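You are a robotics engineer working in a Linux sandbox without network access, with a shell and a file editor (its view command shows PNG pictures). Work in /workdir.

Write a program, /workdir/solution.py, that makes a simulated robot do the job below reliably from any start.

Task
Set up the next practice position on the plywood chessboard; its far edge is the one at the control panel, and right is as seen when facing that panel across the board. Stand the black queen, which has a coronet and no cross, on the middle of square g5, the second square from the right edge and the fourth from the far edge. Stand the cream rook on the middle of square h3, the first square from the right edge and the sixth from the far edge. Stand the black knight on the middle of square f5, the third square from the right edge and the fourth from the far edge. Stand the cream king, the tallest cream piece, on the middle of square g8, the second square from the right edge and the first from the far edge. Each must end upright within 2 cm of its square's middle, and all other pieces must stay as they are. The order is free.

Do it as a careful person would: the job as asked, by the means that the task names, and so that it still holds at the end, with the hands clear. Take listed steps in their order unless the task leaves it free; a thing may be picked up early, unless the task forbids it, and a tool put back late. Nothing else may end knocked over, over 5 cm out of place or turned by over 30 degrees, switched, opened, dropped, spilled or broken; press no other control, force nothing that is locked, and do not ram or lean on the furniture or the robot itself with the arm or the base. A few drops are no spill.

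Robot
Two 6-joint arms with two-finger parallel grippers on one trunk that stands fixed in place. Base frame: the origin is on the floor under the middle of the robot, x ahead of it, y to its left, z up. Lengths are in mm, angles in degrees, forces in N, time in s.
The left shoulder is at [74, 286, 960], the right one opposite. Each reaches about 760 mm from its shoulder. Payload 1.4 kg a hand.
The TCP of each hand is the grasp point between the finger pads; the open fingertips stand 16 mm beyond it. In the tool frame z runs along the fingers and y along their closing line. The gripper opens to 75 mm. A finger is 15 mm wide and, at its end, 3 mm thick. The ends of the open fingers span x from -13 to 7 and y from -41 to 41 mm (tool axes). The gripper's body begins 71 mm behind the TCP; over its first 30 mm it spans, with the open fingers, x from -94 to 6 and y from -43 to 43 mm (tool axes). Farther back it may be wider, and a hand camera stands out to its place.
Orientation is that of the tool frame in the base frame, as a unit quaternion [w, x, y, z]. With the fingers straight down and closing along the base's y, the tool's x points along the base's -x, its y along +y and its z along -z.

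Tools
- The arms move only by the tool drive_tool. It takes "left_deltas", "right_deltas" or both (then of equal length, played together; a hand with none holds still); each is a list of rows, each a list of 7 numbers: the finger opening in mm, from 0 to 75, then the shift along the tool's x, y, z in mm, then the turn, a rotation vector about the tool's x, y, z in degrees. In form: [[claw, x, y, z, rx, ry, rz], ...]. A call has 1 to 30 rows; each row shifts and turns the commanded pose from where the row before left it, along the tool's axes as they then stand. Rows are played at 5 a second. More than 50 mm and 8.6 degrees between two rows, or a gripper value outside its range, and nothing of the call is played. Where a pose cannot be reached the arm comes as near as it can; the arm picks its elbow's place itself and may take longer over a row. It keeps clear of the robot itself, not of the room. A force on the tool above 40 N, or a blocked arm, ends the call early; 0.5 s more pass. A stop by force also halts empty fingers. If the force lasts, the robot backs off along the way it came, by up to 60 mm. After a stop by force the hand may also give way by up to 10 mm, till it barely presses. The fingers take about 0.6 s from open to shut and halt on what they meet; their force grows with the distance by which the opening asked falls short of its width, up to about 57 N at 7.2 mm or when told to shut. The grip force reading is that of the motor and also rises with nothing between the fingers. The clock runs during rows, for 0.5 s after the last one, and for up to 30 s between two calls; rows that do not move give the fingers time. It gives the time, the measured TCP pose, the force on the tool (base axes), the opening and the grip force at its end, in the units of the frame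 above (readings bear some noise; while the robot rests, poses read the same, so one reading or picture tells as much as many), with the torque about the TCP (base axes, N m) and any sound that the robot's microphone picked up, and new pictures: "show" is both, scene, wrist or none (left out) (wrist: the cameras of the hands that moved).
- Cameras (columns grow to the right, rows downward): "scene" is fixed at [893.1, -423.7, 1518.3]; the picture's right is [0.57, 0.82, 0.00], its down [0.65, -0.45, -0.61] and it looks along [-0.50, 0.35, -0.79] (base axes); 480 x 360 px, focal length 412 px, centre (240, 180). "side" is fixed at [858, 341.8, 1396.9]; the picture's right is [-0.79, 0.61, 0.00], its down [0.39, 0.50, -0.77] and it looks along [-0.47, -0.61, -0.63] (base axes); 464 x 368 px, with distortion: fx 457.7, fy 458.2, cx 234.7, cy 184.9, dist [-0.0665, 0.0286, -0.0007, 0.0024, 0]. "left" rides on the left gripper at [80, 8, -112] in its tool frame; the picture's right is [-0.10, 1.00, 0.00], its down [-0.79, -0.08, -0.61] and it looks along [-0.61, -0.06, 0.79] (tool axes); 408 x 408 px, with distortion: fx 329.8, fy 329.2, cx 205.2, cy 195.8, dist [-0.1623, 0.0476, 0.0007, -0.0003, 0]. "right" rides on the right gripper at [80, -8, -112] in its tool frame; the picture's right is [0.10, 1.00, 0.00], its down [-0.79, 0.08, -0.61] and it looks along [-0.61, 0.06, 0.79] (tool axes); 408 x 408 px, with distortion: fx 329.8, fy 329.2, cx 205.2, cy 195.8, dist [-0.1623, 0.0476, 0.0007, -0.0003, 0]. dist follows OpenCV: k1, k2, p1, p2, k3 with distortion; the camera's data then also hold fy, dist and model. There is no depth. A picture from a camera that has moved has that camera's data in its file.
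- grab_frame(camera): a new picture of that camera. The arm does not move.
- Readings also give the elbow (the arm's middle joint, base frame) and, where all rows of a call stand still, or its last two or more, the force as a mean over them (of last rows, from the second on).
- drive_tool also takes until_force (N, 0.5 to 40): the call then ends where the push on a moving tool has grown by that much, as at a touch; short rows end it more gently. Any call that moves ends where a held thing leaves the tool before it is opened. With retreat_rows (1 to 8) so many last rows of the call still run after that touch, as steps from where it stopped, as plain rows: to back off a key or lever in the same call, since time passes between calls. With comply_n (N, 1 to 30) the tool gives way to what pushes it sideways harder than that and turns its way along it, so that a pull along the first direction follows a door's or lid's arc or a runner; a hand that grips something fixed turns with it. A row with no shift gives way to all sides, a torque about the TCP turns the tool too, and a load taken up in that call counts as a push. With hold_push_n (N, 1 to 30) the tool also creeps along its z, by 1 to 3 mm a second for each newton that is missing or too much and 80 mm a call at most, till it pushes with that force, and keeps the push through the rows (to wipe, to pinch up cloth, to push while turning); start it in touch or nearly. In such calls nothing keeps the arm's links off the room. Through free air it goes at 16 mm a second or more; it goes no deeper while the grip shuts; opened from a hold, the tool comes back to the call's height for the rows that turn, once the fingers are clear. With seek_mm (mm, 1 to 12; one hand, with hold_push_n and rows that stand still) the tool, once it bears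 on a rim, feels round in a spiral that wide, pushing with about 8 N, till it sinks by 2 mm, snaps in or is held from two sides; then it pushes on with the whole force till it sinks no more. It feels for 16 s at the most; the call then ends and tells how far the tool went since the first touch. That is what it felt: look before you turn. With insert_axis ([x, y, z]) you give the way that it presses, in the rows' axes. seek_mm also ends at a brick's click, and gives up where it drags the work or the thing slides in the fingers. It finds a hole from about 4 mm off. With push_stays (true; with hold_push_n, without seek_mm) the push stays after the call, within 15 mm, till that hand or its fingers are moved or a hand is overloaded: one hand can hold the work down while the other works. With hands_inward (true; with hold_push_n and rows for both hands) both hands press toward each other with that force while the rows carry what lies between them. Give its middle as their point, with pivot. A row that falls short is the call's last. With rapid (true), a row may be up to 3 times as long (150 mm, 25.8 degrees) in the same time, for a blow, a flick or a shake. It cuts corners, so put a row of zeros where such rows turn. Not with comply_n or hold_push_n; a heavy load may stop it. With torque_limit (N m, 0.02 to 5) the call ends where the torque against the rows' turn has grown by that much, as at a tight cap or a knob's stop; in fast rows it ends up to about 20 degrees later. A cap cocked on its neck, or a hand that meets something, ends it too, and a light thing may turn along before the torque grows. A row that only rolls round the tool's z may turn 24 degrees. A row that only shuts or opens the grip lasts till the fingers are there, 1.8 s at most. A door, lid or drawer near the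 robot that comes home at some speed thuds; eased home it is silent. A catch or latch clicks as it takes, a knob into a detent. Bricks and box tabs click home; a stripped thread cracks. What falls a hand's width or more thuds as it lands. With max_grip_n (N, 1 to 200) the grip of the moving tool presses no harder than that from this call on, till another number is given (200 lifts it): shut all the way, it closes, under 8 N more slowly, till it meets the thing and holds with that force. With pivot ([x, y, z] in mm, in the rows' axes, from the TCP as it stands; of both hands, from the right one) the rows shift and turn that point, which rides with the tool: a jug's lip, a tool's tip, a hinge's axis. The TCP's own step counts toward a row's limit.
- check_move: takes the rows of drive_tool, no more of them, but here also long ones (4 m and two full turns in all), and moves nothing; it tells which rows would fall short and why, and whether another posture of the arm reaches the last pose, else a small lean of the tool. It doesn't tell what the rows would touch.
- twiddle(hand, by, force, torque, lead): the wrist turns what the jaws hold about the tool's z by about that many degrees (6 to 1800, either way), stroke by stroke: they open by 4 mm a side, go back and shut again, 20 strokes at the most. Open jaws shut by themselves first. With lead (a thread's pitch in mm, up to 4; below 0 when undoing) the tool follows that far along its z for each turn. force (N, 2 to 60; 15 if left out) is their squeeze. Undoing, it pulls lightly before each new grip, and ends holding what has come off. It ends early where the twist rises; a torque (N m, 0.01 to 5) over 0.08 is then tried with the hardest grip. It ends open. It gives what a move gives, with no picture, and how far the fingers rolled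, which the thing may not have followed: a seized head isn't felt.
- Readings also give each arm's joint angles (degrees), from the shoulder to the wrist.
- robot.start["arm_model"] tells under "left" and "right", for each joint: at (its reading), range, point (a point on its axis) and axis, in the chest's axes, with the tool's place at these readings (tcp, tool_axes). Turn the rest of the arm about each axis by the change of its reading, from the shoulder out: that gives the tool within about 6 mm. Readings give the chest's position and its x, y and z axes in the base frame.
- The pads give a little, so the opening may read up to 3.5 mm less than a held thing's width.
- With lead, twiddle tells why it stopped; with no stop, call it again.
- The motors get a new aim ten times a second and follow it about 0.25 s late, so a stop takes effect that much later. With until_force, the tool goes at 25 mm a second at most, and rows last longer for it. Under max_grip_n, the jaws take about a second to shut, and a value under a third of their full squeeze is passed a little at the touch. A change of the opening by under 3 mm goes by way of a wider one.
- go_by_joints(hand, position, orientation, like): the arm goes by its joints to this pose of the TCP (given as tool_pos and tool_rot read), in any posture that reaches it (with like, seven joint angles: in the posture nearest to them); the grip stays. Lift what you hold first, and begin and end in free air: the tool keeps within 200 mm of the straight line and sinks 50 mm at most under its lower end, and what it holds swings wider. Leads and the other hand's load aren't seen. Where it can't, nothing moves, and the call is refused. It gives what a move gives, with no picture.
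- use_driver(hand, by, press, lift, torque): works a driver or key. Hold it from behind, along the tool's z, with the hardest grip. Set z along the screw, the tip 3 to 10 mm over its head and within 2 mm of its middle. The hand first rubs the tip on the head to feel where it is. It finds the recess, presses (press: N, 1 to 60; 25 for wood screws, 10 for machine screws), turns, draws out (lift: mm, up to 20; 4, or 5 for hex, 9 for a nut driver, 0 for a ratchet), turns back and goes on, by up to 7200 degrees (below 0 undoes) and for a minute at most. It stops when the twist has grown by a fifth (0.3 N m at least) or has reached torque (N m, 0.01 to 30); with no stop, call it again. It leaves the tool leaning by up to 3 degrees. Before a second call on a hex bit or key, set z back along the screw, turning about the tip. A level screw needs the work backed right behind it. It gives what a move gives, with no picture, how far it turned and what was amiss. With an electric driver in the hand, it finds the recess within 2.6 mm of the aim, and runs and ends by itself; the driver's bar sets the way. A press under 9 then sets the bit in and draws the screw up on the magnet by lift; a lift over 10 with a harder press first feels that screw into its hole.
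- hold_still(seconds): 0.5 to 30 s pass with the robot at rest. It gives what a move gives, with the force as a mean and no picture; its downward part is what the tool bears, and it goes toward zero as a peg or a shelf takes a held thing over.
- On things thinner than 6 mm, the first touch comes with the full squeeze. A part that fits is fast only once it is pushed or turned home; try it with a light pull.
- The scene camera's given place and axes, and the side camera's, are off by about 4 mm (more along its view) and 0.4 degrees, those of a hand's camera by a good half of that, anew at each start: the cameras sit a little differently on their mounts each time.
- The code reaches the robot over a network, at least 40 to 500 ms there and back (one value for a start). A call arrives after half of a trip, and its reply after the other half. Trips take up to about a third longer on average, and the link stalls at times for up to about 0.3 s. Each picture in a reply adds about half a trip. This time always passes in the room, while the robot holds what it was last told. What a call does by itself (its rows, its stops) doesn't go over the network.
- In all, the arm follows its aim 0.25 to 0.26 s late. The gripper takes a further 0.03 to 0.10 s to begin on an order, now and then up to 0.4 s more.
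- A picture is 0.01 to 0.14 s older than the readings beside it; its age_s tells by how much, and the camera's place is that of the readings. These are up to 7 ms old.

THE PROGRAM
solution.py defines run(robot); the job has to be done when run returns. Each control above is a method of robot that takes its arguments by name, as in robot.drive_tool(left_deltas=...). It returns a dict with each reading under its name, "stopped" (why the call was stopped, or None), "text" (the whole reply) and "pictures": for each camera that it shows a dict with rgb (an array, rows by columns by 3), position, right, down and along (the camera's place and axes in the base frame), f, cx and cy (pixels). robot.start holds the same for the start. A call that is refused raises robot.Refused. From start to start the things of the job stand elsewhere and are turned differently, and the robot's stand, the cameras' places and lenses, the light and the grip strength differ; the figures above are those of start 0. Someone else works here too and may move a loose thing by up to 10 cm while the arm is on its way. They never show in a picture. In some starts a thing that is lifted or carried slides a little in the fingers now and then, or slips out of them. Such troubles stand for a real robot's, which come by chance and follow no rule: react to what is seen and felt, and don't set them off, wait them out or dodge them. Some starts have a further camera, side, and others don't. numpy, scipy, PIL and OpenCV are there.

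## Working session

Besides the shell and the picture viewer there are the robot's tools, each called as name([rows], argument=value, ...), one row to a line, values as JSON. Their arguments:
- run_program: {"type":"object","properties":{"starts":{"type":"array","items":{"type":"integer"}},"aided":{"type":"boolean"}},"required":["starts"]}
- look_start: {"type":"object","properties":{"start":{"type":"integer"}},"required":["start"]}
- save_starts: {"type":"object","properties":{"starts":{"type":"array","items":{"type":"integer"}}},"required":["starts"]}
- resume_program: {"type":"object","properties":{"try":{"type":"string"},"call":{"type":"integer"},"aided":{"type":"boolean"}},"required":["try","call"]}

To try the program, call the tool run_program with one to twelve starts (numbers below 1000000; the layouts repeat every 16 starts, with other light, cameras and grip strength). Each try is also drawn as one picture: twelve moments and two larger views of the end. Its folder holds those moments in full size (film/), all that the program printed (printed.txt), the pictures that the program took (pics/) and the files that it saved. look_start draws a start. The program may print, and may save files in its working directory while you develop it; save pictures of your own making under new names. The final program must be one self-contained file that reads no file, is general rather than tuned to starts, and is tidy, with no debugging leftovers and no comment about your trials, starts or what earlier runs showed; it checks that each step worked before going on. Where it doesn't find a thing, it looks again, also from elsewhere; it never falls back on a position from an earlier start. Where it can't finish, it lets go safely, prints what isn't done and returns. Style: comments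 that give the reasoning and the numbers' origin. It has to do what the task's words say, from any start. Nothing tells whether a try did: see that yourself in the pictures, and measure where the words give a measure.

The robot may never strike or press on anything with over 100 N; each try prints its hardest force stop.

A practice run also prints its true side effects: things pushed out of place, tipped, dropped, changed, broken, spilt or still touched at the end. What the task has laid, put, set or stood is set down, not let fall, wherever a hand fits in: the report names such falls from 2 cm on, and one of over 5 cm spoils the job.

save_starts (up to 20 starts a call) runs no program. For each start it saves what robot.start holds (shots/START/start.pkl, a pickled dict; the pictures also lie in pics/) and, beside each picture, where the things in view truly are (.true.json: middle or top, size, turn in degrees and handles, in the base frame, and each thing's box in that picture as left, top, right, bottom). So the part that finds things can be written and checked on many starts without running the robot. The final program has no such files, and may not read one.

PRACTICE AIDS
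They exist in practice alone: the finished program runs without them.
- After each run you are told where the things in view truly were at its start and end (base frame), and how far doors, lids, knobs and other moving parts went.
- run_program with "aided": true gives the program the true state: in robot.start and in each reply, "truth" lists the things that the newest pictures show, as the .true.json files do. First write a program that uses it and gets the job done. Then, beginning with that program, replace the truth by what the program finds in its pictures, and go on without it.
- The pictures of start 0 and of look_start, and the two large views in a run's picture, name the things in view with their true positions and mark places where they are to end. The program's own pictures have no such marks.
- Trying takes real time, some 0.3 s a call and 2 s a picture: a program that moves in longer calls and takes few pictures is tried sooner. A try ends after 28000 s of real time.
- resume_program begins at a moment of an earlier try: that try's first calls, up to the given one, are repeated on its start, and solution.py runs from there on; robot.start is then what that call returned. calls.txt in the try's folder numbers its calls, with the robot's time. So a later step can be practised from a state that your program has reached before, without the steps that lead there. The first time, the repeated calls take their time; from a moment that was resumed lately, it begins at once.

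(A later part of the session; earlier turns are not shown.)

```bash
cd /workdir; sed -n 1,105p parts/50_work.py; echo -------; cat parts/40_plan.py
```

```text
# ---------------------------------------------------------------- the work

GRIP_FORCE = 25.0  # N; a piece weighs well under 1 N, and a harder squeeze can pop a round one out
EMPTY = 5.0  # a narrower grip holds nothing; the thinnest neck is 8 mm
FLAT = 23.0  # a knight is at most 21 mm thick across its cheeks, and 30 long
IN_PLACE = 12.0  # of the 20 mm allowed; the rest covers the measurement
ROUNDS = 14  # four moves, a last check, and room to repeat each twice
# Place to look at, heading and height of the hand, from as many sides as the arm
# reaches. From the higher ones a tall piece on rank 8 has the deck behind its top.
LOOKS = [((-160, -150), 0, 180), ((-130, -170), -40, 135), ((-30, -170), -30, 135), ((-30, -170), -30, 200),
         ((-30, -170), 30, 200), ((-40, -100), -20, 135), ((-30, -40), 40, 135), ((-120, 60), 60, 135),
         ((-130, 90), 25, 135), ((-140, 80), -15, 135), ((-30, 60), 20, 135)]
REST = hand_pose((-260, -40, 160), 10, 35)  # over the right edge, well within reach and above everything


def goal_of(job):
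    return np.array([MIDDLES[job[3] - 1], MIDDLES[job[4] - 1], 0.0])


class Changed(Trouble):
    """A picture disagrees with the map."""


def alike(pieces, others):
    """Whether two maps agree on everything within reach."""
    return all(any(np.linalg.norm(piece.pose.p - other.pose.p) < 5 for other in b)
               for a, b in ((pieces, others), (others, pieces)) for piece in a if piece.pose.p[0] < WITHIN_REACH - 5)


def part_hands(robot, reply, apart):
    """Slide both hands sideways, to `apart` mm from the robot's middle. Returns the reply."""
    rows = {}
    for hand, side in (("left", 1), ("right", -1)):
        pose = tool_reading(reply, hand)
        shift = np.array([0, side * apart - pose.p[1], 0]) @ pose.R / 10
        rows[f"{hand}_deltas"] = [[WIDE_OPEN, *shift.tolist(), 0, 0, 0]] * 10
    return robot.drive_tool(**rows)


class Worker:
    """Keeps a map of the pieces and moves one at a time."""

    def __init__(self, robot):
        self.robot, self.pieces, self.views = robot, [], []
        self.load = self.held = None  # the piece in the hand, and its pose in the tool frame
        self.trail = []  # the poses through which it has been carried
        self.false_alarms = set()
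        reply = robot.start
        # In front of its own shoulder a hand is out of the other's way; farther out it hides less.
        for apart in (280, 360, 440):
            reply = part_hands(robot, reply, apart)
            cameras = {name: Camera(robot.grab_frame(camera=name)["pictures"][name])
                       for name in robot.start["pictures"] if name not in ("left", "right")}
            score, board = max((find_board(camera) for camera in cameras.values()), key=lambda fit: fit[0])
            if score > BOARD_SEEN:
                break
        else:
            raise Trouble("the board was not found")
        self.arm = Arm(robot, "right" if board.p[1] < 0 else "left", board, reply)
        self.fixed = {}
        for name, camera in cameras.items():
            camera = camera.at(board.inverse() @ camera.pose)
            score, twist, _ = register(camera, spread(0.6, 8), 9000)  # the stated errors and the board's
            if score > BOARD_SEEN:
                self.fixed[name] = camera.pose.nudged(twist)

    # ------------------------------------------------------------ looking

    def hand_view(self):
        arm = self.arm
        camera = arm.photograph()
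        self.follow_load()
        # The margin covers the camera's mounting error of 2 to 3 mm.
        fingers = camera.covered_by([arm.pose.apply(solid) for solid in hand_solids(arm.width)[:-2]], 8)
        view = View(camera, fingers, self.pieces)
        note("view", view=view, work=self, name="hand")
        return view

    def fixed_views(self):
        views = []
        for name, pose in self.fixed.items():
            camera = Camera(self.robot.grab_frame(camera=name)["pictures"][name]).at(pose)
            solids = [self.arm.from_base.apply(solid) for solid in robot_solids(self.arm.reply)]
            views.append(View(camera, camera.covered_by(solids + [box_corners(*PANEL)], 6), self.pieces))
            note("view", view=views[-1], work=self, name=name)
        return views

    def viewpoint(self, place, yaw, height):
        """The steepest reachable pose that shows a place just beyond the fingertips."""
        arm, poses = self.arm, []
        for tilt in range(8, 50, 3):
            camera = hand_pose(UP * height, yaw, tilt) @ arm.mount
            ray = camera.R @ (0, -0.2, 1)
            seen = camera.p + ray * (25 - camera.p[2]) / ray[2]  # at half the height of a piece
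            poses.append(hand_pose(np.r_[place - seen[:2], height], yaw, tilt))
        return next((pose for pose, spare in zip(poses, arm.spare(poses))
                     if spare > 2 and headroom(arm.skin(WIDE_OPEN), pose) > 20), None)

    def travel(self, target):
        """Move the empty hand above everything; by way of its rest if the straight way fails."""
        arm = self.arm
        points = arm.skin(round(max(arm.opening, arm.width)))
        least = min(15, headroom(points, arm.pose) - 2, headroom(points, target) - 2)
        for via in ([], [REST]):
            stops = [arm.pose, *via, target]
-------
# ---------------------------------------------------------------- planning

TALLEST = 86.0  # the king
BESIDE = 80.0  # a drink can on the table reaches 79 mm above the board
FAR = 30.0  # clearances beyond this are all alike
CELL = 2.5


def build_distances(kind, cell=1.5):
    """Distance to a piece on a grid in its own frame, as (lowest corner, cell, grid)."""
    low = np.array([-17 - FAR, -17 - FAR, -FAR])
    x, y, z = np.meshgrid(*[np.arange(a, b, cell) for a, b in zip(low, -low + UP * TALLEST)], indexing="ij")
    inside = np.hypot(x, y) <= np.interp(z, *zip(*PROFILES[kind]), left=-1, right=-1)
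    if kind == "knight":
        heights, *edges = zip(*HORSE)
        back, front, half = (np.interp(z, heights, edge, left=0, right=0) for edge in edges)
        inside |= (back < x) & (x < front) & (np.abs(y) < half)
    return low, cell, np.maximum(ndimage.distance_transform_edt(~inside, cell) - cell / 3, 0).astype(np.float32)


DISTANCES = {kind: build_distances(kind) for kind in PROFILES}


def piece_distance(piece, points):
    low, cell, grid = DISTANCES[piece.kind]
    index = (piece.pose.inverse().apply(points) - low) / cell
    return ndimage.map_coordinates(grid, np.moveaxis(index, -1, 0), order=1, cval=FAR)


def panel_distance(x, y, z):
    return np.sqrt(sum(np.maximum(a - v, v - b).clip(0) ** 2 for v, a, b in zip((x, y, z), *PANEL.tolist())))


class Obstacles:
    """Distance to the pieces and the panel, on a grid. What stands beside the
    deck is not mapped, so all the space there counts as taken up to BESIDE."""

    LOW, HIGH = np.array([-470.0, -470, -15]), np.array([300.0, 420, 320])

    def __init__(self, pieces):
        lines = [np.arange(a, b, CELL, dtype=np.float32) for a, b in zip(self.LOW, self.HIGH)]
        x, y, z = np.meshgrid(*lines, indexing="ij", sparse=True)
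        beside = np.hypot((HALF_DECK - np.maximum(np.abs(x), np.abs(y))).clip(0), (z - BESIDE).clip(0))
        self.grid = np.minimum(beside, panel_distance(x, y, z)).clip(0, FAR)
        for piece in pieces:
            points = piece.points().reshape(-1, 3)
            low, high = (np.rint((end - self.LOW) / CELL).astype(int).clip(0)
                         for end in (points.min(0) - FAR, points.max(0) + FAR))
            window = tuple(map(slice, low, high))
            cells = np.stack(np.meshgrid(*[line[w] for line, w in zip(lines, window)], indexing="ij"), -1)
            self.grid[window] = np.minimum(self.grid[window], piece_distance(piece, cells))

    def clearance(self, points, places):
        """Least distance of a rigid set of points, shifted to each of some places."""
        reach = points + places.min(0)
        points = points[(reach[:, 2] < TALLEST + FAR) | (reach[:, 1] < PANEL[1, 1] + FAR)]
        strides = np.array(self.grid.strides) // self.grid.itemsize
        # Cells are counted from the first place, so that its own rounding does not add.
        cells = np.unique(np.rint((points + places[0] - self.LOW) / CELL).astype(int) @ strides)
        shifts = np.rint((places - places[0]) / CELL).astype(int) @ strides
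        return self.grid.take(shifts[:, None] + cells, mode="clip").min(1, initial=FAR)


def headroom(points, pose):
    """Clearance of the hand over all that can stand on the board, and from the panel."""
    points = pose.apply(points)
    return min(points[:, 2].min() - TALLEST, panel_distance(*points.T).min())


def risk(clearance):
    """Cost of passing this close. The hand is known to 2 or 3 mm and held to 3 to 5."""
    return np.where(clearance < 3.5, np.inf, np.exp((12 - clearance) / 3))


# Heights at which the pads close, each with a cost. The lower grip is the surer;
# the higher keeps the trailing camera farther from the other pieces.
GRIP_HEIGHTS = {"queen": [(52, 0), (60, 0.5)], "king": [(55, 0), (63, 0.5)],
                "rook": [(43, 0), (48, 0.5)], "knight": [(40, 0), (46, 0.5)]}
# Between a pad and the piece while the fingers pass it; the narrower is for a tight spot.
FINGER_GAPS = (10.0, 6.0)
YAWS = np.arange(-70.0, 91, 10)
LIFTS = np.arange(15.0, 106, 15)


class Stand:
    """A way for the open hand to stand round a piece, and its way in from above."""

    def __init__(self, place, yaw, tilt, width, gap):
        self.yaw, self.tilt, self.width, self.opening = yaw, tilt, width, width + 2 * gap
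        self.pose = hand_pose(place, yaw, tilt)
        self.cost, self.hover, self.clearance = np.inf, None, 0.0


def grasp_at(piece, yaw, tilt, height, gap):
    """The hand centred on, and wide enough for, all that the fingers reach down to.

    A knight is thickest low down on its axis, and a pad that bears beside that
    squeezes it out. So the fingertips' lowest corner is brought onto the axis."""
    points = piece.points().reshape(-1, 3) - piece.pose.p
    across = points[points[:, 2] > height - 20] @ about_z(yaw)[:, 1]
    corner = hand_pose((0, 0, 0), 0, tilt).apply(np.array([FINGER_FLAT, 0, FINGER[0][0]]))
    offset = (-corner[0] if piece.kind == "knight" else 0.0, (across.max() + across.min()) / 2, height)
    return Stand(piece.pose.p + about_z(yaw) @ offset, yaw, tilt, round(np.ptp(across)), gap)


def rate_stands(arm, stands, obstacles):
    """Those of some stands that can be reached on a straight way from above
    everything. Far out the arm cannot rise straight up, so the way may slant back."""
    spare = np.minimum(*(arm.spare([stand.pose.shifted(UP * lift) for stand in stands]) for lift in (0, LIFTS[0])))
    reachable = {stand: degrees for stand, degrees in zip(stands, spare) if degrees > 0}
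    ways = []
    for stand, degrees in reachable.items():
        # A nearly straight arm holds its height poorly.
        strain = 2 * np.exp(-degrees / 8) + (stand.yaw / 110) ** 2
        points = arm.skin(stand.opening) @ stand.pose.R.T
        lowest = stand.pose.p[2] + points[:, 2].min()
        for slant in (0.0, 0.35, 0.8):
            way = (UP - slant * about_z(stand.yaw)[:, 0]) * (TALLEST + 22 - lowest)
            places = stand.pose.p + np.linspace(0, 1, 16)[:, None] * way
            clearance = min(obstacles.clearance(points, places).min(), lowest - 4)
            if np.isfinite(risk(clearance)):
                ways.append((risk(clearance) + 0.2 * slant + strain, stand, stand.pose.shifted(way), clearance))
    for (cost, stand, hover, clearance), spare in zip(ways, arm.spare([way[2] for way in ways])):
        if spare > 0 and cost < stand.cost:
            stand.cost, stand.hover, stand.clearance = cost, hover, clearance
    return [stand for stand in reachable if stand.hover]


def grasp_flaws(arm, grasp, piece, others):
    """Cost of others hiding the piece's foot from the hand camera, and of
    missing a knight's flat cheeks."""
    eye = (grasp.pose @ arm.mount).p
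    axis = piece.pose.p + np.linspace(2, 30, 5)[:, None] * UP
    rays = eye + (axis[:, None] - eye) * np.linspace(0, 1, 30)[:, None]
    hidden = np.min([piece_distance(other, rays).min(1) for other in others] + [[FAR] * 5], 0) < 6
    askew = piece.pose.R[:, 0] @ grasp.pose.R[:, 1] if piece.kind == "knight" else 0.0
    return 1.5 * hidden.mean() + 7 * askew ** 2


def plan_carry(arm, piece, obstacles, grasp, stands):
    """The cheapest way to carry a held piece to one of some stands: (cost, poses, stand).

    A shortest path over heading, lift and place. Height costs, since a piece that
    comes loose just over the board stays standing; so it goes round others if it can."""
    held = (grasp.pose.inverse() @ piece.pose).apply(SLABS[piece.kind].reshape(-1, 3))
    points = np.r_[arm.skin(grasp.width), held]
    start, step, height = grasp.pose.p, 3 * CELL, stands[0].pose.p[2]
    span = 4 * np.rint((np.sort([start, stands[0].pose.p], 0) + [[-80], [80]] - start) / (4 * step))
    lines = [start[k] + step * np.arange(span[0, k], span[1, k] + 1) for k in range(2)]
    spots = np.stack(np.meshgrid(height + LIFTS, *lines, indexing="ij"), -1)[..., [1, 2, 0]]
    shape = (len(YAWS), *spots.shape[:3])

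    def carrying(place, yaw):
        """Each 10 mm of lift takes about a degree more of tilt to stay within reach."""
        return hand_pose(place, yaw, grasp.tilt + (place[2] - height - LIFTS[0]) / 10)

    # Reach changes smoothly, so it is solved for every fourth place and spread.
    coarse = spots[:, ::4, ::4]
    cost = np.full(shape, np.inf)
    for k, yaw in enumerate(YAWS):
        axes = np.array([carrying(level[0, 0], yaw).R for level in spots])
        spare = arm.solve(coarse.reshape(-1, 3), axes.repeat(coarse[0].size // 3, 0))[1].reshape(coarse.shape[:3])
        for level, lift in enumerate(LIFTS):
            ok = ndimage.map_coordinates(spare[level], np.indices(shape[2:]) / 4, order=1, mode="nearest") > -2
            if ok.any():
                clearance = obstacles.clearance(points @ axes[level].T, spots[level][ok])
                # Past the field's edge a loose piece would land on the step.
                off_edge = np.abs(spots[level][ok][:, :2]).max(1) > HALF_FIELD - 8
                cost[k, level][ok] = 1 + min((lift / 25) ** 2, lift / 10) + off_edge + risk(clearance - 2)
    number = np.arange(cost.size).reshape(shape)
    edges = []
    for move, length in (((1, 0, 0, 0), 8), ((0, 1, 0, 0), 15), ((0, 0, 1, 0), step), ((0, 0, 0, 1), step),
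                         ((0, 0, 1, 1), 1.41 * step), ((0, 0, 1, -1), 1.41 * step)):
        a, b = (number[tuple(slice(max(0, sign * m), n + min(0, sign * m)) for m, n in zip(move, shape))].ravel()
                for sign in (1, -1))
        weight = (cost.flat[a] + cost.flat[b]) * length / 300  # 150 mm of free way cost 1
        edges.append(np.c_[a, b, weight][np.isfinite(weight)])
    a, b, weight = np.concatenate(edges).T

    def node(stand):
        i, j = (np.abs(lines[k] - stand.pose.p[k]).argmin() for k in range(2))
        return number[np.abs(YAWS - stand.yaw).argmin(), 0, i, j]

    graph = sparse.csr_matrix((weight, (a.astype(int), b.astype(int))), (cost.size,) * 2)
    totals, before = dijkstra(graph, False, node(grasp), return_predecessors=True)
    stand = min(stands, key=lambda s: totals[node(s)] + s.cost)
    nodes = [node(stand)]
    while before[nodes[-1]] >= 0:
        nodes.append(before[nodes[-1]])
    k, *cell = np.unravel_index(nodes[::-1], shape)
    track = np.c_[spots[tuple(cell)], YAWS[k]]
    track[-1, :2] = stand.pose.p[:2]
    track[1:-1] = (track[:-2] + 2 * track[1:-1] + track[2:]) / 4
    return totals[node(stand)] + stand.cost, [carrying(row[:3], row[3]) for row in track], stand


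def way_back(arm, load, others, path):
    """A path just travelled, reversed, as far as the first place with room to set the load down."""
    obstacles, held = Obstacles(others), arm.pose.inverse() @ load.pose
    points = np.r_[arm.skin(round(arm.width) + 12), held.apply(SLABS[load.kind].reshape(-1, 3))]
    for count, pose in enumerate(path[::-1], 1):
        foot = (pose @ held).p
        places = pose.p - np.linspace(0, foot[2], 8)[:, None] * UP
        if np.abs(foot[:2]).max() < HALF_FIELD - 12 and obstacles.clearance(points @ pose.R.T, places).min() > 5:
            break
    return path[::-1][:count]


def turning_arc(arm, knight, others, opening):
    """Poses, 4 degrees apart, that turn a held knight about its own axis toward the
    fingers' present heading, as far as there is room. They lift it by 2 mm."""
    across = arm.pose.R[:, 1]
    askew = np.degrees(np.arctan(knight.pose.R[:, 0] @ across / (knight.pose.R[:, 0] @ np.cross(across, UP))))
    obstacles, about_foot = Obstacles(others), arm.pose.shifted(-knight.pose.p)

    def has_room(pose):
        return arm.spare([pose])[0] > 0 and obstacles.clearance(arm.skin(opening) @ pose.R.T, pose.p[None])[0] > 7

    return list(itertools.takewhile(has_room, (Pose(knight.pose.p + 2 * UP, about_z(-np.sign(askew) * by)) @ about_foot
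                                               for by in np.arange(0, abs(askew) + 2, 4))))


Plan = collections.namedtuple("Plan", "cost piece goal grasp path stand")


def plan_move(arm, piece, others, goal, gap):
    """Choose the grasp, the path and the set-down for one piece; the cost is
    infinite if there is no way. The piece stays upright only if the hand keeps
    its tilt, so one tilt has to reach both ends. Farther out takes more tilt."""
    obstacles = Obstacles(others)
    near = [other for other in others if np.linalg.norm(other.pose.p - piece.pose.p) < 150]
    options = []
    for height, extra in GRIP_HEIGHTS[piece.kind]:
        found = []
        for tilt in range(12, 67, 3):
            grasps = rate_stands(arm, [grasp_at(piece, yaw, tilt, height, gap) for yaw in YAWS], obstacles)
            if not grasps:
                continue
            for grasp in grasps:
                grasp.cost += grasp_flaws(arm, grasp, piece, near) + extra + tilt / 10
            grasp = min(grasps, key=lambda stand: stand.cost)
            offset = (grasp.pose.p - piece.pose.p) @ about_z(grasp.yaw)
            stands = rate_stands(arm, [Stand(goal + about_z(yaw) @ offset, yaw, tilt, grasp.width, gap)
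                                       for yaw in YAWS], obstacles)
            if stands:
                found.append((grasp.cost + min(stand.cost for stand in stands), grasp, stands))
            if len(found) == 5:
                break
        options += found
    best = Plan(np.inf, piece, goal, None, None, None)
    for least, grasp, stands in sorted(options, key=lambda option: option[0]):
        if least + 5 < best.cost:  # not worth searching for a gain smaller than a long carry's cost
            cost, path, stand = plan_carry(arm, piece, obstacles, grasp, stands)
            if grasp.cost + cost < best.cost:
                best = Plan(grasp.cost + cost, piece, goal, grasp, path, stand)
    return best
```

```bash
cd /workdir; cat parts/30_hand.py
```

```text
# ---------------------------------------------------------------- the hand's shape

# Sections of a finger as (tool z, lowest tool x, thickness). The side that faces
# the camera is flat at x = 7; the rest was triangulated in the hand's pictures.
FINGER = [(16, -8, 3), (0, -13, 5), (-12, -20, 7), (-35, -40, 16), (-54, -65, 24), (-74, -94, 24)]
FINGER_FLAT = 7.0
WIDE_OPEN = 75.0


def hand_solids(width):
    """Fingers, gripper body and wrist in the tool frame, each as eight corners."""
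    solids = []
    for side in (-1, 1):
        rings = [np.array([(x, side * y, z) for x in (low, FINGER_FLAT) for y in (width / 2, width / 2 + thick)])
                 for z, low, thick in FINGER]
        solids += [np.r_[a, b] for a, b in zip(rings, rings[1:])]
    rack = max(45.0, width / 2 + 24)
    return solids + [box_corners((-94, -rack, -101), (7, rack, -62)), box_corners((-78, -34, -135), (-10, 34, -101)),
                     box_corners((-118, -40, -270), (-8, 40, -135))]


def camera_solids(mount):
    """The hand camera's 22 mm cube behind its lens, and its stalk to the wrist."""
    cube = mount.apply(box_corners((-11, -11, -22), (11, 11, 0)))
    section = box_corners((0, -4, -4), (0, 4, 4))[:4]
    return [cube, np.r_[section + cube.mean(0), section + (-10, mount.p[1], -125)]]


def skin(solids):
    """Points on the faces of eight-cornered solids, closer together on small ones."""
    points = []
    for solid in solids:
        corners = solid.reshape(2, 2, 2, 3)
        lengths = np.array([np.linalg.norm(np.diff(corners, axis=k), axis=-1).max() for k in range(3)])
        counts = np.ceil(lengths / np.clip(np.median(lengths) / 4, 5, 20)).astype(int) + 1
        shares = [np.c_[np.linspace(1, 0, n), np.linspace(0, 1, n)] for n in counts]
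        outer = np.ones(counts, bool)
        outer[1:-1, 1:-1, 1:-1] = False
        points.append(np.einsum("ia,jb,kc,abcd->ijkd", *shares, corners)[outer])
    return np.concatenate(points)


def hand_pose(place, yaw, tilt):
    """Fingers tilted forward from straight down, toward the heading `yaw`, and
    closing along a level line. The camera then trails under the wrist."""
    return Pose(place, about_z(yaw) @ turn([0, -np.radians(tilt), 0]) @ np.diag([-1.0, 1, -1]))


def tool_reading(reply, hand):
    return Pose(reply[f"{hand}_tool_pos"], Rotation.from_quat(np.roll(reply[f"{hand}_tool_rot"], -1)).as_matrix())


def robot_solids(reply):
    """Both hands and forearms in the base frame, as far as they can hide the board."""
    solids = []
    for hand in ("left", "right"):
        tool = tool_reading(reply, hand)
        solids += [tool.apply(solid) for solid in hand_solids(reply[f"{hand}_width"])]
        solids.append(tool.apply(box_corners((-10, -20, -135), (100, 20, -100))))
        joints = (tool.apply(np.array([-60.0, 0, -190])), np.array(reply[f"{hand}_elbow"]))
        solids.append(np.concatenate([box_corners(joint - 65, joint + 65) for joint in joints]))
    return solids


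# ---------------------------------------------------------------- the arm

def stacked(poses):
    return np.array([pose.p for pose in poses]), np.array([pose.R for pose in poses])


class Kinematics:
    """One arm's given joint model in the board frame, for many poses at once."""

    def __init__(self, start, hand, from_base):
        model = start["arm_model"][hand]
        chest = from_base @ Pose(start["chest position"], np.transpose(start["chest axes"]))
        lengths = np.linalg.norm(model["axis"], axis=1)
        self.joints = np.flatnonzero(lengths > 0.5)  # the list holds one dummy
        self.rest = np.array(model["at"])[self.joints]
        self.points = chest.apply(np.array(model["point"])[self.joints])
        self.axes = np.array(model["axis"])[self.joints] / lengths[self.joints, None] @ chest.R.T
        self.tool = chest @ Pose(model["tcp"], np.transpose(model["tool_axes"]))
        # Room for corrections: 5 degrees at every stop. The model's arm is straight
        # with the elbow at 14 degrees; 34 keeps 8 mm of reach in hand.
        self.low, self.high = (np.array(model["range"])[self.joints] + (5, -5)).T
        self.low[2] = 34.0

    def forward(self, angles):
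        """Places, axes and Jacobians (twist per radian) for rows of joint angles."""
        R, shift = np.tile(np.eye(3), (len(angles), 1, 1)), np.zeros((len(angles), 3))
        points, axes = [], []
        for point, axis, by in zip(self.points, self.axes, np.radians(angles - self.rest).T):
            points.append(R @ point + shift)
            axes.append(R @ axis)
            K = cross_matrix(axis)
            R = R @ (np.eye(3) + np.sin(by)[:, None, None] * K + (1 - np.cos(by))[:, None, None] * (K @ K))
            shift = points[-1] - R @ point
        place, points, axes = R @ self.tool.p + shift, np.stack(points, 2), np.stack(axes, 2)
        return place, R @ self.tool.R, np.concatenate([axes, np.cross(axes, place[..., None] - points, axis=1)], 1)

    def poses(self, angles):
        return [Pose(p, R) for p, R in zip(*self.forward(np.array(angles))[:2])]

    def inverse(self, places, axes, angles, steps):
        """Joint angles for poses, from a first guess, and the degrees to spare (negative: out of reach)."""
        weight = np.r_[[200.0] * 3, [1.0] * 3]  # a radian counts as 200 mm
        for _ in range(steps):
            place, R, slope = self.forward(angles)
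            miss = np.c_[np.cross(R, axes, axis=1).sum(2) / 2, places - place] * weight
            slope = slope * weight[:, None]
            across = slope.transpose(0, 2, 1)
            step = np.degrees(np.linalg.solve(across @ slope + 100 * np.eye(6), across @ miss[..., None]))[..., 0]
            angles = angles + step / np.maximum(1, np.abs(step).max(1, keepdims=True) / 20)
            angles = angles.clip(self.low - 15, self.high + 15)
        return angles, np.minimum(angles - self.low, self.high - angles).min(1) - np.linalg.norm(miss, axis=1)


class HandError:
    """The twist from the hand as read to the true hand, learnt from pictures.

    A Gaussian process: linear terms for a hand that sits askew, joints that are
    off or sag, and a board that is off, plus a small term that is local to a posture."""

    LOCAL = spread(0.25, 1.5)  # what the linear terms leave over, shared within 15 degrees of the joints

    def __init__(self, kinematics):
        self.kinematics = kinematics
        self.angles, self.terms, self.twists = np.zeros((0, 6)), np.zeros((0, 20)), np.zeros(0)
        self.noise = self.information = np.zeros((0, 0))

    def linear_terms(self, angles):
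        """Effect of each term at one standard deviation. The hand's figures follow
        from the stated 2 to 6 degrees, the board's from the fixed cameras' errors."""
        places, axes, slopes = self.kinematics.forward(angles)
        reach = np.linalg.norm((places - self.kinematics.points[0])[:, :2], axis=1)[:, None, None] / 600
        hand = np.kron(np.eye(2)[None], axes) @ spread(3.5, 4) ** 0.5
        joints = slopes * np.radians(0.5)
        return np.concatenate([hand, joints, joints[..., 1:3] * reach, lever(places) @ spread(0.6, 7) ** 0.5], 2)

    def nearness(self, angles):
        return np.exp(-cdist(angles / 15, self.angles / 15, "sqeuclidean") / 2)

    def mean(self, angles):
        """Twists for rows of joint angles."""
        weights = self.information @ self.twists
        return (self.linear_terms(angles) @ (weights @ self.terms)
                + self.nearness(angles) @ weights.reshape(-1, 6) @ self.LOCAL)

    def covariance(self, angles):
        terms = self.linear_terms(angles[None])[0]
        shared = terms @ self.terms.T + np.kron(self.nearness(angles[None]), self.LOCAL)
        return terms @ terms.T + self.LOCAL - shared @ self.information @ shared.T

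    def learn(self, angles, twist, covariance):
        self.angles, self.terms = np.r_[self.angles, [angles]], np.r_[self.terms, self.linear_terms(angles[None])[0]]
        self.twists, self.noise = np.r_[self.twists, twist], block_diag(self.noise, covariance + spread(0.12, 0.7))
        self.information = np.linalg.inv(
            self.terms @ self.terms.T + np.kron(self.nearness(self.angles), self.LOCAL) + self.noise)


# Degrees by which friction keeps each joint behind its aim, from the joint
# readings after slow moves both ways. The shoulder's share is 10 mm at the hand.
FRICTION = np.array([0.2, 0.9, 0.35, 0.35, 0.35, 0.4])


class Arm:
    """Drives one hand to true poses in the board frame."""

    def __init__(self, robot, hand, board, reply):
        self.robot, self.hand, self.from_base = robot, hand, board.inverse()
        self.kinematics = Kinematics(robot.start, hand, self.from_base)
        self.error = HandError(self.kinematics)
        self.mount = tool_reading(robot.start, hand).inverse() @ Camera(robot.start["pictures"][hand]).pose
        self.take(reply)
        self.aim = self.angles  # the joint angles last commanded, which the rows start from
        self.sag = np.zeros(6)  # how far each joint hangs under its aim, friction aside
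        self.opening = self.width
        self.skin = functools.cache(lambda opening: skin(hand_solids(opening) + camera_solids(self.mount)))

    def take(self, reply):
        self.reply, self.width = reply, reply[f"{self.hand}_width"]
        self.read = self.from_base @ tool_reading(reply, self.hand)
        self.angles = np.array(reply[f"{self.hand}_joint angles"])[self.kinematics.joints]
        self.estimate()

    def estimate(self):
        self.pose = self.read.nudged(self.error.mean(self.angles[None])[0])

    def photograph(self):
        """A picture from the resting hand, at its true pose; the hand's error is learnt."""
        for _ in range(4):
            # A picture is up to 0.14 s older than its pose, so the hand must have stopped swinging.
            camera, before = Camera(self.robot.grab_frame(camera=self.hand)["pictures"][self.hand]), self.read
            self.read = self.from_base @ camera.pose @ self.mount.inverse()
            note("swing", by=round(np.linalg.norm(self.read.p - before.p), 1))
            if np.linalg.norm(self.read.p - before.p) < 2.0:
                break
            self.take(self.robot.hold_still(seconds=0.5))
        self.estimate()
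        camera = camera.at(self.pose @ self.mount)
        to_camera = lever(camera.pose.p - self.pose.p)
        doubt = 2 * to_camera @ (self.error.covariance(self.angles) + spread(0.2, 1.2)) @ to_camera.T
        score, twist, gained = register(camera, doubt, 30000 if np.trace(doubt[3:, 3:]) > 150 else 3000)
        self.sure = score > 7  # fewer holes than this can match by chance
        if self.sure:
            camera = camera.at(camera.pose.nudged(twist))
            self.pose = camera.pose @ self.mount.inverse()
            covariance = np.linalg.inv(to_camera.T @ (gained + np.linalg.inv(4 * doubt)) @ to_camera)
            self.error.learn(self.angles, self.read.twist_to(self.pose), covariance)
        note("locate", score=score, twist=twist, doubt=doubt)
        return camera

    def solve(self, places, axes):
        """Joint angles for true poses, and the degrees to spare. The hand's error
        changes with the posture, so the present one only serves for a first solution."""
        angles, _ = self.kinematics.inverse(places + self.read.p - self.pose.p, axes @ self.pose.R.T @ self.read.R,
                                            np.tile(self.kinematics.rest, (len(places), 1)), 11)
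        twists = self.error.mean(angles)
        return self.kinematics.inverse(places - twists[:, 3:], Rotation.from_rotvec(-twists[:, :3]).as_matrix() @ axes,
                                       angles, 6)

    def spare(self, poses):
        return self.solve(*stacked(poses))[1] if poses else np.zeros(0)

    def follow(self, poses, **options):
        """Move through true poses, one to a row."""
        path = self.solve(*stacked(poses))[0]
        self.turn_joints(path, **options)
        # Single moves scatter and may end on the board, so each teaches only a little.
        self.sag += np.clip(0.1 * (path[-1] - self.angles), -0.05, 0.05)
        note("followed", miss=poses[-1].p - self.pose.p, dq=(path[-1] - self.angles), sag=self.sag.round(2).tolist())

    def turn_joints(self, path, **options):
        """Each joint's aim leads it by its friction, in the sense in which it is to turn.

        Slack is taken up four times as fast as the joint is to move. A joint that
        needs more lead than usual keeps half of the excess, so it gets there in time."""
        lead, aims = np.clip(self.aim - self.angles - self.sag, -2 * FRICTION, 2 * FRICTION), []
        for angles, by in zip(path, np.diff([self.angles, *path], axis=0)):
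            most = np.abs(by) * np.where(lead * np.sign(by) > FRICTION, 0.5, 4)
            lead = lead + np.clip(FRICTION * np.sign(by) - lead, -most, most)
            aims.append(angles + self.sag + lead)
        self.play(aims, **options)

    def play(self, aims, **options):
        """Play joint aims as rows. After a stop the robot drops its aim, so do we."""
        poses = self.kinematics.poses([self.aim, *aims])
        poses = poses[:1] + [pose for a, b in zip(poses, poses[1:]) for pose in a.line_to(b, 45, 8)]
        steps = [a.inverse() @ b for a, b in zip(poses, poses[1:])]
        rows = [[float(v) for v in (self.opening, *step.p, *np.degrees(turn_vector(step.R)))] for step in steps]
        self.aim = aims[-1]
        for i in range(0, len(rows), 30):
            self.take(self.robot.drive_tool(**{f"{self.hand}_deltas": rows[i:i + 30]}, **options))
            note("play", arm=self)
            if self.reply["stopped"] or "out of reach" in self.reply["text"]:
                self.aim = self.angles
                raise Trouble(f"the move was cut short: {self.reply['stopped'] or 'out of reach'}")

    def anchor(self):
        """Rows add to an aim that the robot does not tell; setting it outright makes it known."""
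        aim = self.from_base.inverse() @ self.kinematics.poses([self.aim])[0]
        quaternion = np.roll(Rotation.from_matrix(aim.R).as_quat(), 1).tolist()
        with contextlib.suppress(self.robot.Refused):  # then nothing has moved, and the old aim serves
            self.take(self.robot.go_by_joints(hand=self.hand, position=aim.p.tolist(), orientation=quaternion,
                                              like=self.reply[f"{self.hand}_joint angles"]))

    def settle(self, target, tolerance):
        """Work off what a move has left over. Returns what is still missing, in mm.

        The shoulder only moves in jerks of several mm, so the other joints do most
        of this, even if that leaves the hand a degree or two askew."""
        weight = np.r_[[80.0] * 3, [1.0] * 3]  # a degree of the hand counts as 1.4 mm
        effort = np.diag([0.5, 3, 0.5, 0.5, 0.5, 0.5]) ** 2  # and a degree of each joint as so many
        for _ in range(5):
            miss = self.pose.twist_to(target)
            if np.linalg.norm(miss[3:]) < tolerance:
                break
            slope = np.radians(self.kinematics.forward(self.angles[None])[2][0]) * weight[:, None]
            by = np.linalg.solve(slope.T @ slope + effort, slope.T @ (miss * weight))
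            self.turn_joints(self.angles + np.outer([0.4, 0.7, 0.9], by))
            note("settled", by=by, miss=target.p - self.pose.p)
        return np.linalg.norm(target.p - self.pose.p)

    def grip(self, opening, **options):
        self.opening = opening
        self.play([self.aim] * 3, **options)
```

```bash
cd /workdir; cat parts/20_pieces.py
```

```text
# ---------------------------------------------------------------- pieces

# The set's turned outlines as (height, radius), measured in close pictures.
PROFILES = {
    "pawn": [(0, 12.5), (5, 12.5), (8, 9.5), (12, 7.5), (16, 4.6), (24, 3.2), (25, 7.2), (27, 7.2),
             (29, 3.6), (33, 6), (37, 6.9), (41, 5.5), (44, 1.5)],
    "rook": [(0, 14), (6, 14), (9, 11), (12, 10.5), (14, 8.5), (36, 7), (38, 8.7), (53, 9.7)],
    "knight": [(0, 14.5), (6, 14.5), (10, 11.5)],
    "bishop": [(0, 14), (7, 14), (10, 10), (13, 9.5), (16, 7), (22, 4.8), (33, 3.5), (35, 9.5), (37, 9.5),
               (39, 5), (43, 6.5), (48, 7), (53, 5.5), (60, 2), (63, 3.1), (66, 1.5)],
    "queen": [(0, 16), (7, 16), (11, 11.5), (14, 11), (19, 7.5), (26, 5.2), (43, 4), (45, 10.5), (47, 10.5),
              (52, 5.3), (58, 5.6), (67, 9), (69, 8.5), (71, 2.5), (76, 2)],
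    "king": [(0, 16.5), (8, 16.5), (12, 12), (15, 11.5), (21, 7.5), (29, 5.3), (47, 4.3), (49, 11), (51, 11),
             (56, 5.6), (62, 6), (70, 8.7), (72, 8), (75, 2.5), (79, 3.5), (83, 3.5), (86, 2)],
}
# The knight's flat neck and head, facing +x: (height, back, front, half thickness).
HORSE = [(9, -10, 11, 8.5), (18, -14, 13, 8), (24, -13, 11, 7.5), (32, -14, 5, 5.5), (35, -13, 17, 5),
         (42, -12, 16, 4.5), (50, -8, 7, 5), (59, -1, 3, 4)]


def build_slabs(kind):
    """A piece as a stack of convex slabs, each given by points on its rim."""
    angles = np.linspace(0, 2 * np.pi, 16, endpoint=False)
    rings = [np.c_[r * np.cos(angles), r * np.sin(angles), np.full(16, z)] for z, r in PROFILES[kind]]
    slabs = [np.r_[low, high] for low, high in zip(rings, rings[1:])]
    if kind == "knight":
        rings = [np.tile([(x, y, z) for x in (back, front) for y in (-half, half)], (4, 1))
                 for z, back, front, half in HORSE]
        slabs += [np.r_[low, high] for low, high in zip(rings, rings[1:])]
    return np.array(slabs, float)


SLABS = {kind: build_slabs(kind) for kind in PROFILES}
WITHIN_REACH = 70.0  # the hand gets no farther across the board than file c


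class Piece:
    """A chessman; its pose has its origin in the middle of its foot."""

    def __init__(self, colour, kind, pose):
        self.colour, self.kind, self.pose = colour, kind, pose
        self.height = SLABS[kind][..., 2].max()
        self.radius = PROFILES[kind][0][1]
        self.middle = pose.apply(UP * self.height / 2)
        self.outlines = {}

    def __str__(self):
        return f"{self.colour} {self.kind}"

    def at(self, pose):
        return Piece(self.colour, self.kind, pose)

    def standing(self):
        """On the playing surface or, beside that, on the deck."""
        place = self.pose.p[:2]
        return self.at(Pose(np.r_[place, DECK_Z if np.abs(place).max() > HALF_FIELD else 0], self.pose.R))

    def upright(self):
        """As it settles when the fingers let go."""
        heading = np.degrees(np.arctan2(self.pose.R[1, 0], self.pose.R[0, 0]))
        return self.at(Pose(self.pose.p, about_z(heading))).standing()

    def points(self):
        return self.pose.apply(SLABS[self.kind])

    def outline(self, view):
        """(corner, coverage of the pixels from there on) in a view, or None."""
        if view.number not in self.outlines:
            self.outlines[view.number] = draw_outline(view.camera, self.points())
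        return self.outlines[view.number]


def draw_outline(camera, slabs):
    local = camera.local(slabs)
    if local[..., 2].min() < 25:
        return None
    uv = camera.pixels(local)
    low, high = np.floor(uv.min((0, 1))).astype(int) - 1, np.ceil(uv.max((0, 1))).astype(int) + 2
    if (high < 0).any() or (low >= camera.shape[::-1]).any():
        return None
    # Drawn three times as fine and averaged, for edges finer than a pixel.
    fine = np.zeros(tuple(3 * (high - low)[::-1]), np.uint8)
    for slab in np.rint(((uv - low) * 3 + 1) * 16).astype(np.int32):
        cv2.fillConvexPoly(fine, cv2.convexHull(slab), 255, shift=4)
    return low, cv2.resize(fine, tuple(high - low), interpolation=cv2.INTER_AREA).astype(np.float32) / 255


def overlap(corner_a, shape_a, corner_b, shape_b):
    """Slices into two image patches for the part they share, or None."""
    left, top = max(corner_a[0], corner_b[0]), max(corner_a[1], corner_b[1])
    right = min(corner_a[0] + shape_a[1], corner_b[0] + shape_b[1])
    bottom = min(corner_a[1] + shape_a[0], corner_b[1] + shape_b[0])
    if left >= right or top >= bottom:
        return None
    return [np.s_[top - c[1]:bottom - c[1], left - c[0]:right - c[0]] for c in (corner_a, corner_b)]


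def soft_step(value, middle, width):
    return np.clip(0.5 + (value - middle) / width, 0, 1).astype(np.float32)


class View:
    """A picture with its true pose, and for each pixel how much more it looks
    like a black or a cream piece than like bare wood (-1 to 1).

    Only pixels with the deck behind them count: against the dark table a black
    piece does not show. `hidden` marks what the robot or the panel covers, and
    `known` are the pieces thought to be there, which are not taken for wood."""

    numbers = itertools.count()

    def __init__(self, camera, hidden, known):
        self.camera, self.number = camera, next(View.numbers)
        ground = camera.ground(np.dstack(np.mgrid[:camera.shape[0], :camera.shape[1]][::-1]), DECK_Z)
        self.valid = (np.abs(ground).max(-1) < HALF_DECK - 6) & ~hidden
        self.evidence = {colour: np.zeros(camera.shape, np.float32) for colour in ("black", "cream")}
        open_ground = self.valid & (self.cover(known, 5) < 0.1)
        if open_ground.sum() < 1500:
            self.valid[:] = False
            return
        # The median takes out the holes. Light and tint drift over the board, so
        # bare wood is described by smooth fits that disregard what stands out.
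        grey = np.log(cv2.medianBlur(brightness(camera.rgb), 3) + 3)
        yellow = cv2.medianBlur(yellowness(camera.rgb), 3)
        x, y = (ground / HALF_DECK).clip(-1, 1).transpose(2, 0, 1)
        terms = np.dstack([np.ones_like(x), x, y, x * x, x * y, y * y])
        bare = open_ground & (grey > np.percentile(grey[open_ground], 80) - 0.6)
        shade = grey - smooth_fit(terms, grey, bare, 0.12)
        bare = open_ground & (shade > -0.45)
        on_field = (np.abs(ground).max(-1) < HALF_FIELD)
        tint = yellow - smooth_fit(np.dstack([terms, on_field]), yellow, bare, 0.025)
        # Black pieces have about a quarter of the wood's brightness and are less yellow;
        # deep shadows have two fifths and stay yellow. These count for nothing.
        dim = soft_step(-shade, 0.72, 0.4)
        black = dim * cv2.dilate(soft_step(-shade - 1.5 * tint, 1.15, 0.3), np.ones((3, 3), np.uint8))
        cream = soft_step(tint, 0.08, 0.1) * (1 - dim)
        wood = 1 - dim - cream
        self.evidence = {"black": (black - wood) * self.valid, "cream": (cream - wood) * self.valid}

    def cover(self, pieces, grow=1):
        """How far each pixel is covered by some pieces, grown to squares of `grow` pixels."""
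        cover = np.zeros(self.camera.shape, np.float32)
        for corner, drawn in filter(None, (piece.outline(self) for piece in pieces)):
            shared = overlap((0, 0), cover.shape, corner, drawn.shape)
            if shared:
                cover[shared[0]] = np.maximum(cover[shared[0]], drawn[shared[1]])
        return cv2.dilate(cover, np.ones((grow, grow), np.uint8))

    def distance(self, piece):
        return np.linalg.norm(piece.middle - self.camera.pose.p)

    def pixel_worth(self, piece):
        """Square mm of a piece per pixel, counted less in coarse pictures."""
        size = self.distance(piece) / self.camera.focal[0]
        return size ** 2 * min(1.0, 0.8 / size)

    def gain(self, piece, others, corner, shape):
        """For a patch of pixels: how much better each is explained if `piece`
        covers it, and whether it could be seen there, given the other pieces."""
        own, behind, free = (np.zeros(shape, np.float32) for _ in range(3))
        shared = overlap(corner, shape, (0, 0), self.camera.shape)
        if shared is None:
            return own, free
        own[shared[0]], free[shared[0]] = self.evidence[piece.colour][shared[1]], self.valid[shared[1]]
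        near = [(other, other.outline(self)) for other in others]
        near = [(self.distance(other), other, overlap(corner, shape, drawn[0], drawn[1].shape), drawn[1])
                for other, drawn in near if drawn and overlap(corner, shape, drawn[0], drawn[1].shape)]
        depth = self.distance(piece)
        for distance, other, (here, there), cover in sorted(near, key=lambda item: -item[0]):
            if distance < depth:
                free[here] *= 1 - cover[there]
            else:
                theirs = np.zeros(shape, np.float32)
                theirs[shared[0]] = self.evidence[other.colour][shared[1]]
                behind[here] += cover[there] * (theirs[here] - behind[here])
        return (own - behind) * free, free

    def support(self, piece, others):
        """(gain, visible area) of a piece in this view, in square mm."""
        drawn = piece.outline(self)
        if drawn is None:
            return np.zeros(2)
        maps = self.gain(piece, others, drawn[0], drawn[1].shape)
        return np.array([(m * drawn[1]).sum() for m in maps]) * self.pixel_worth(piece)


def smooth_fit(terms, values, use, scale):
    """Robust least-squares fit of an image by some terms, over the pixels `use`."""
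    rows, target = terms[use][::7], values[use][::7]
    weight, ridge = np.ones(len(rows)), 1e-4 * len(rows) * np.diag([0.0] + [1.0] * (rows.shape[1] - 1))
    for _ in range(8):
        factors = np.linalg.solve((rows.T * weight) @ rows + ridge, (rows.T * weight) @ target)
        weight = 1 / (1 + ((target - rows @ factors) / scale) ** 2)
    return terms @ factors


def support(piece, others, views):
    return sum(view.support(piece, others) for view in views)


def slide_to_fit(piece, others, views, reach, axes=np.eye(3)[:2]):
    """Shift a piece by up to `reach` along `axes` to where it explains most.

    Over a few mm an outline only shifts in the picture, so one correlation for
    each view rates all the places. Returns the gain and the shifted piece."""
    steps = np.linspace(-reach, reach, 21)
    shifts = np.array(list(itertools.product(steps, repeat=len(axes)))) @ axes
    total = -1e-3 * (shifts ** 2).sum(1)
    for view in views:
        drawn = piece.outline(view)
        if drawn is not None:
            centre = piece.pose.apply(UP * piece.height / 3)
            moves = view.camera.project(centre + shifts) - view.camera.project(centre)
            margin = min(int(np.abs(moves).max()) + 2, 60)
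            gain, _ = view.gain(piece, others, drawn[0] - margin, tuple(np.add(drawn[1].shape, 2 * margin)))
            rating = cv2.matchTemplate(gain, drawn[1], cv2.TM_CCORR)
            total = total + sample(rating, moves + margin) * view.pixel_worth(piece)
    return total.max(), piece.at(piece.pose.shifted(shifts[total.argmax()]))


def likeness(piece, others, views):
    """Support as a measure of kind. A piece's colour fades at its rim, which
    would favour the smaller of two like shapes; the bonus on area evens that out."""
    gain, area = support(piece, others, views)
    return gain + 0.15 * area


def variants(piece):
    """A piece of every kind in the place of this one; knights in twelve headings."""
    return [Piece(piece.colour, kind, Pose(piece.pose.p, about_z(heading)))
            for kind in PROFILES for heading in (range(0, 360, 30) if kind == "knight" else [0])]


def refine(piece, others, views, identify):
    """Best place for an upright piece and, with `identify`, its best kind."""
    def rating(trial):
        return likeness(trial, others, views)

    piece = slide_to_fit(piece, others, views, 7)[1]
    if identify:
        trials = sorted(variants(piece), key=rating)[-4:]
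        piece = max((slide_to_fit(trial, others, views, 7)[1] for trial in trials), key=rating)
    if piece.kind == "knight":
        piece = max((piece.at(piece.pose.nudged(np.radians([0, 0, by, 0, 0, 0]))) for by in (0, -8, 8, -16, 16)), key=rating)
    return slide_to_fit(piece.standing(), others, views, 2.5)[1]


def unexplained(pieces, views):
    """Places where several views show a piece's colour that no known piece
    accounts for, as (strength, colour, place), the strongest first."""
    cell = 3.0
    plan = np.dstack(np.meshgrid(*[np.arange(-HALF_DECK + 10, HALF_DECK - 10, cell)] * 2, indexing="ij"))
    column = np.array([np.dstack([plan, np.full(plan.shape[:2], z)]) for z in (3, 9, 17, 28)])
    totals, seen = {"black": 0.0, "cream": 0.0}, 0.0
    for view in views:
        free = view.valid * (1 - view.cover(pieces))
        uv = view.camera.project(column)
        seen = seen + sample(free, uv).mean(0)
        for colour in totals:
            # Bare wood in one view outweighs the colour in another, which may belong to a neighbour.
            left = view.evidence[colour] * free
            totals[colour] = totals[colour] + sample(np.minimum(left, 2 * left), uv).mean(0)
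    found = []
    for colour, total in totals.items():
        strength = ndimage.gaussian_filter(total / (seen + 1), 0.7)
        peaks = (strength == ndimage.maximum_filter(strength, 7)) & (strength > 0.15) & (seen > 1)
        found += [(s, colour, np.r_[xy, 0.0]) for s, xy in zip(strength[peaks], plan[peaks])]
    return sorted(found, key=lambda item: -item[0])


def is_real(piece, others, views):
    """A piece must explain a good part of its outline, seen from two sides."""
    seen = np.array([view.support(piece, others) for view in views])
    gain, area = seen.sum(0)
    return gain > 0.22 * area and gain > 200 and (seen[:, 0] > 40).sum() >= 2


def crowding(piece, others):
    """Those of the others that leave no room for a piece."""
    return [other for other in others if np.linalg.norm(piece.pose.p - other.pose.p) < piece.radius + other.radius - 4]


def map_pieces(known, views):
    """The pieces that explain the views, starting from those known before."""
    pieces = list(known)
    for _ in range(5):
        changed = False
        for _, colour, place in unexplained(pieces, views):
            # Two pieces in a row can look like one between them, so a new piece
            # takes the place of any that are in its way if it explains more.
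            piece = Piece(colour, "pawn", Pose(place)).standing()
            if any(np.linalg.norm(place - other.pose.p) < 12 for other in pieces):
                continue
            rest = [other for other in pieces if other not in crowding(piece, pieces)]
            if support(piece, rest, views)[0] > 0:
                piece = refine(piece, rest, views, True)
                rivals = crowding(piece, pieces)
                rest = [other for other in pieces if other not in rivals]
                if is_real(piece, rest, views) and (support(piece, rest, views)[0]
                                                    > 1.05 * sum(support(rival, rest, views)[0] for rival in rivals)):
                    pieces, changed = rest + [piece], True
        for old in list(pieces):
            pieces.remove(old)
            gain, area = support(old, pieces, views)
            identify = old.pose.p[0] < WITHIN_REACH or changed or gain < 0.5 * area
            new = old if area < 300 else refine(old, pieces, views, identify)
            # What these views hardly show stays as it was known.
            if area < 300 or is_real(new, pieces, views):
                pieces.append(new)
            changed |= new not in pieces or new.kind != old.kind
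        if not changed:
            break
    return pieces


def surprise(pieces, views):
    """What some views show within the hand's reach that is not on the map, or None."""
    for piece in pieces:
        gain, area = support(piece, [other for other in pieces if other is not piece], views)
        if piece.pose.p[0] < WITHIN_REACH and area > 200 and gain < -0.4 * area:
            return f"the {piece} is no longer where it was"
    for strength, colour, place in unexplained(pieces, views):
        piece = Piece(colour, "pawn", Pose(place))
        if strength > 0.35 and place[0] < WITHIN_REACH and not crowding(piece, pieces):
            if is_real(refine(piece, pieces, views, False), pieces, views):
                return f"something {colour} has turned up on the board"
    return None
```

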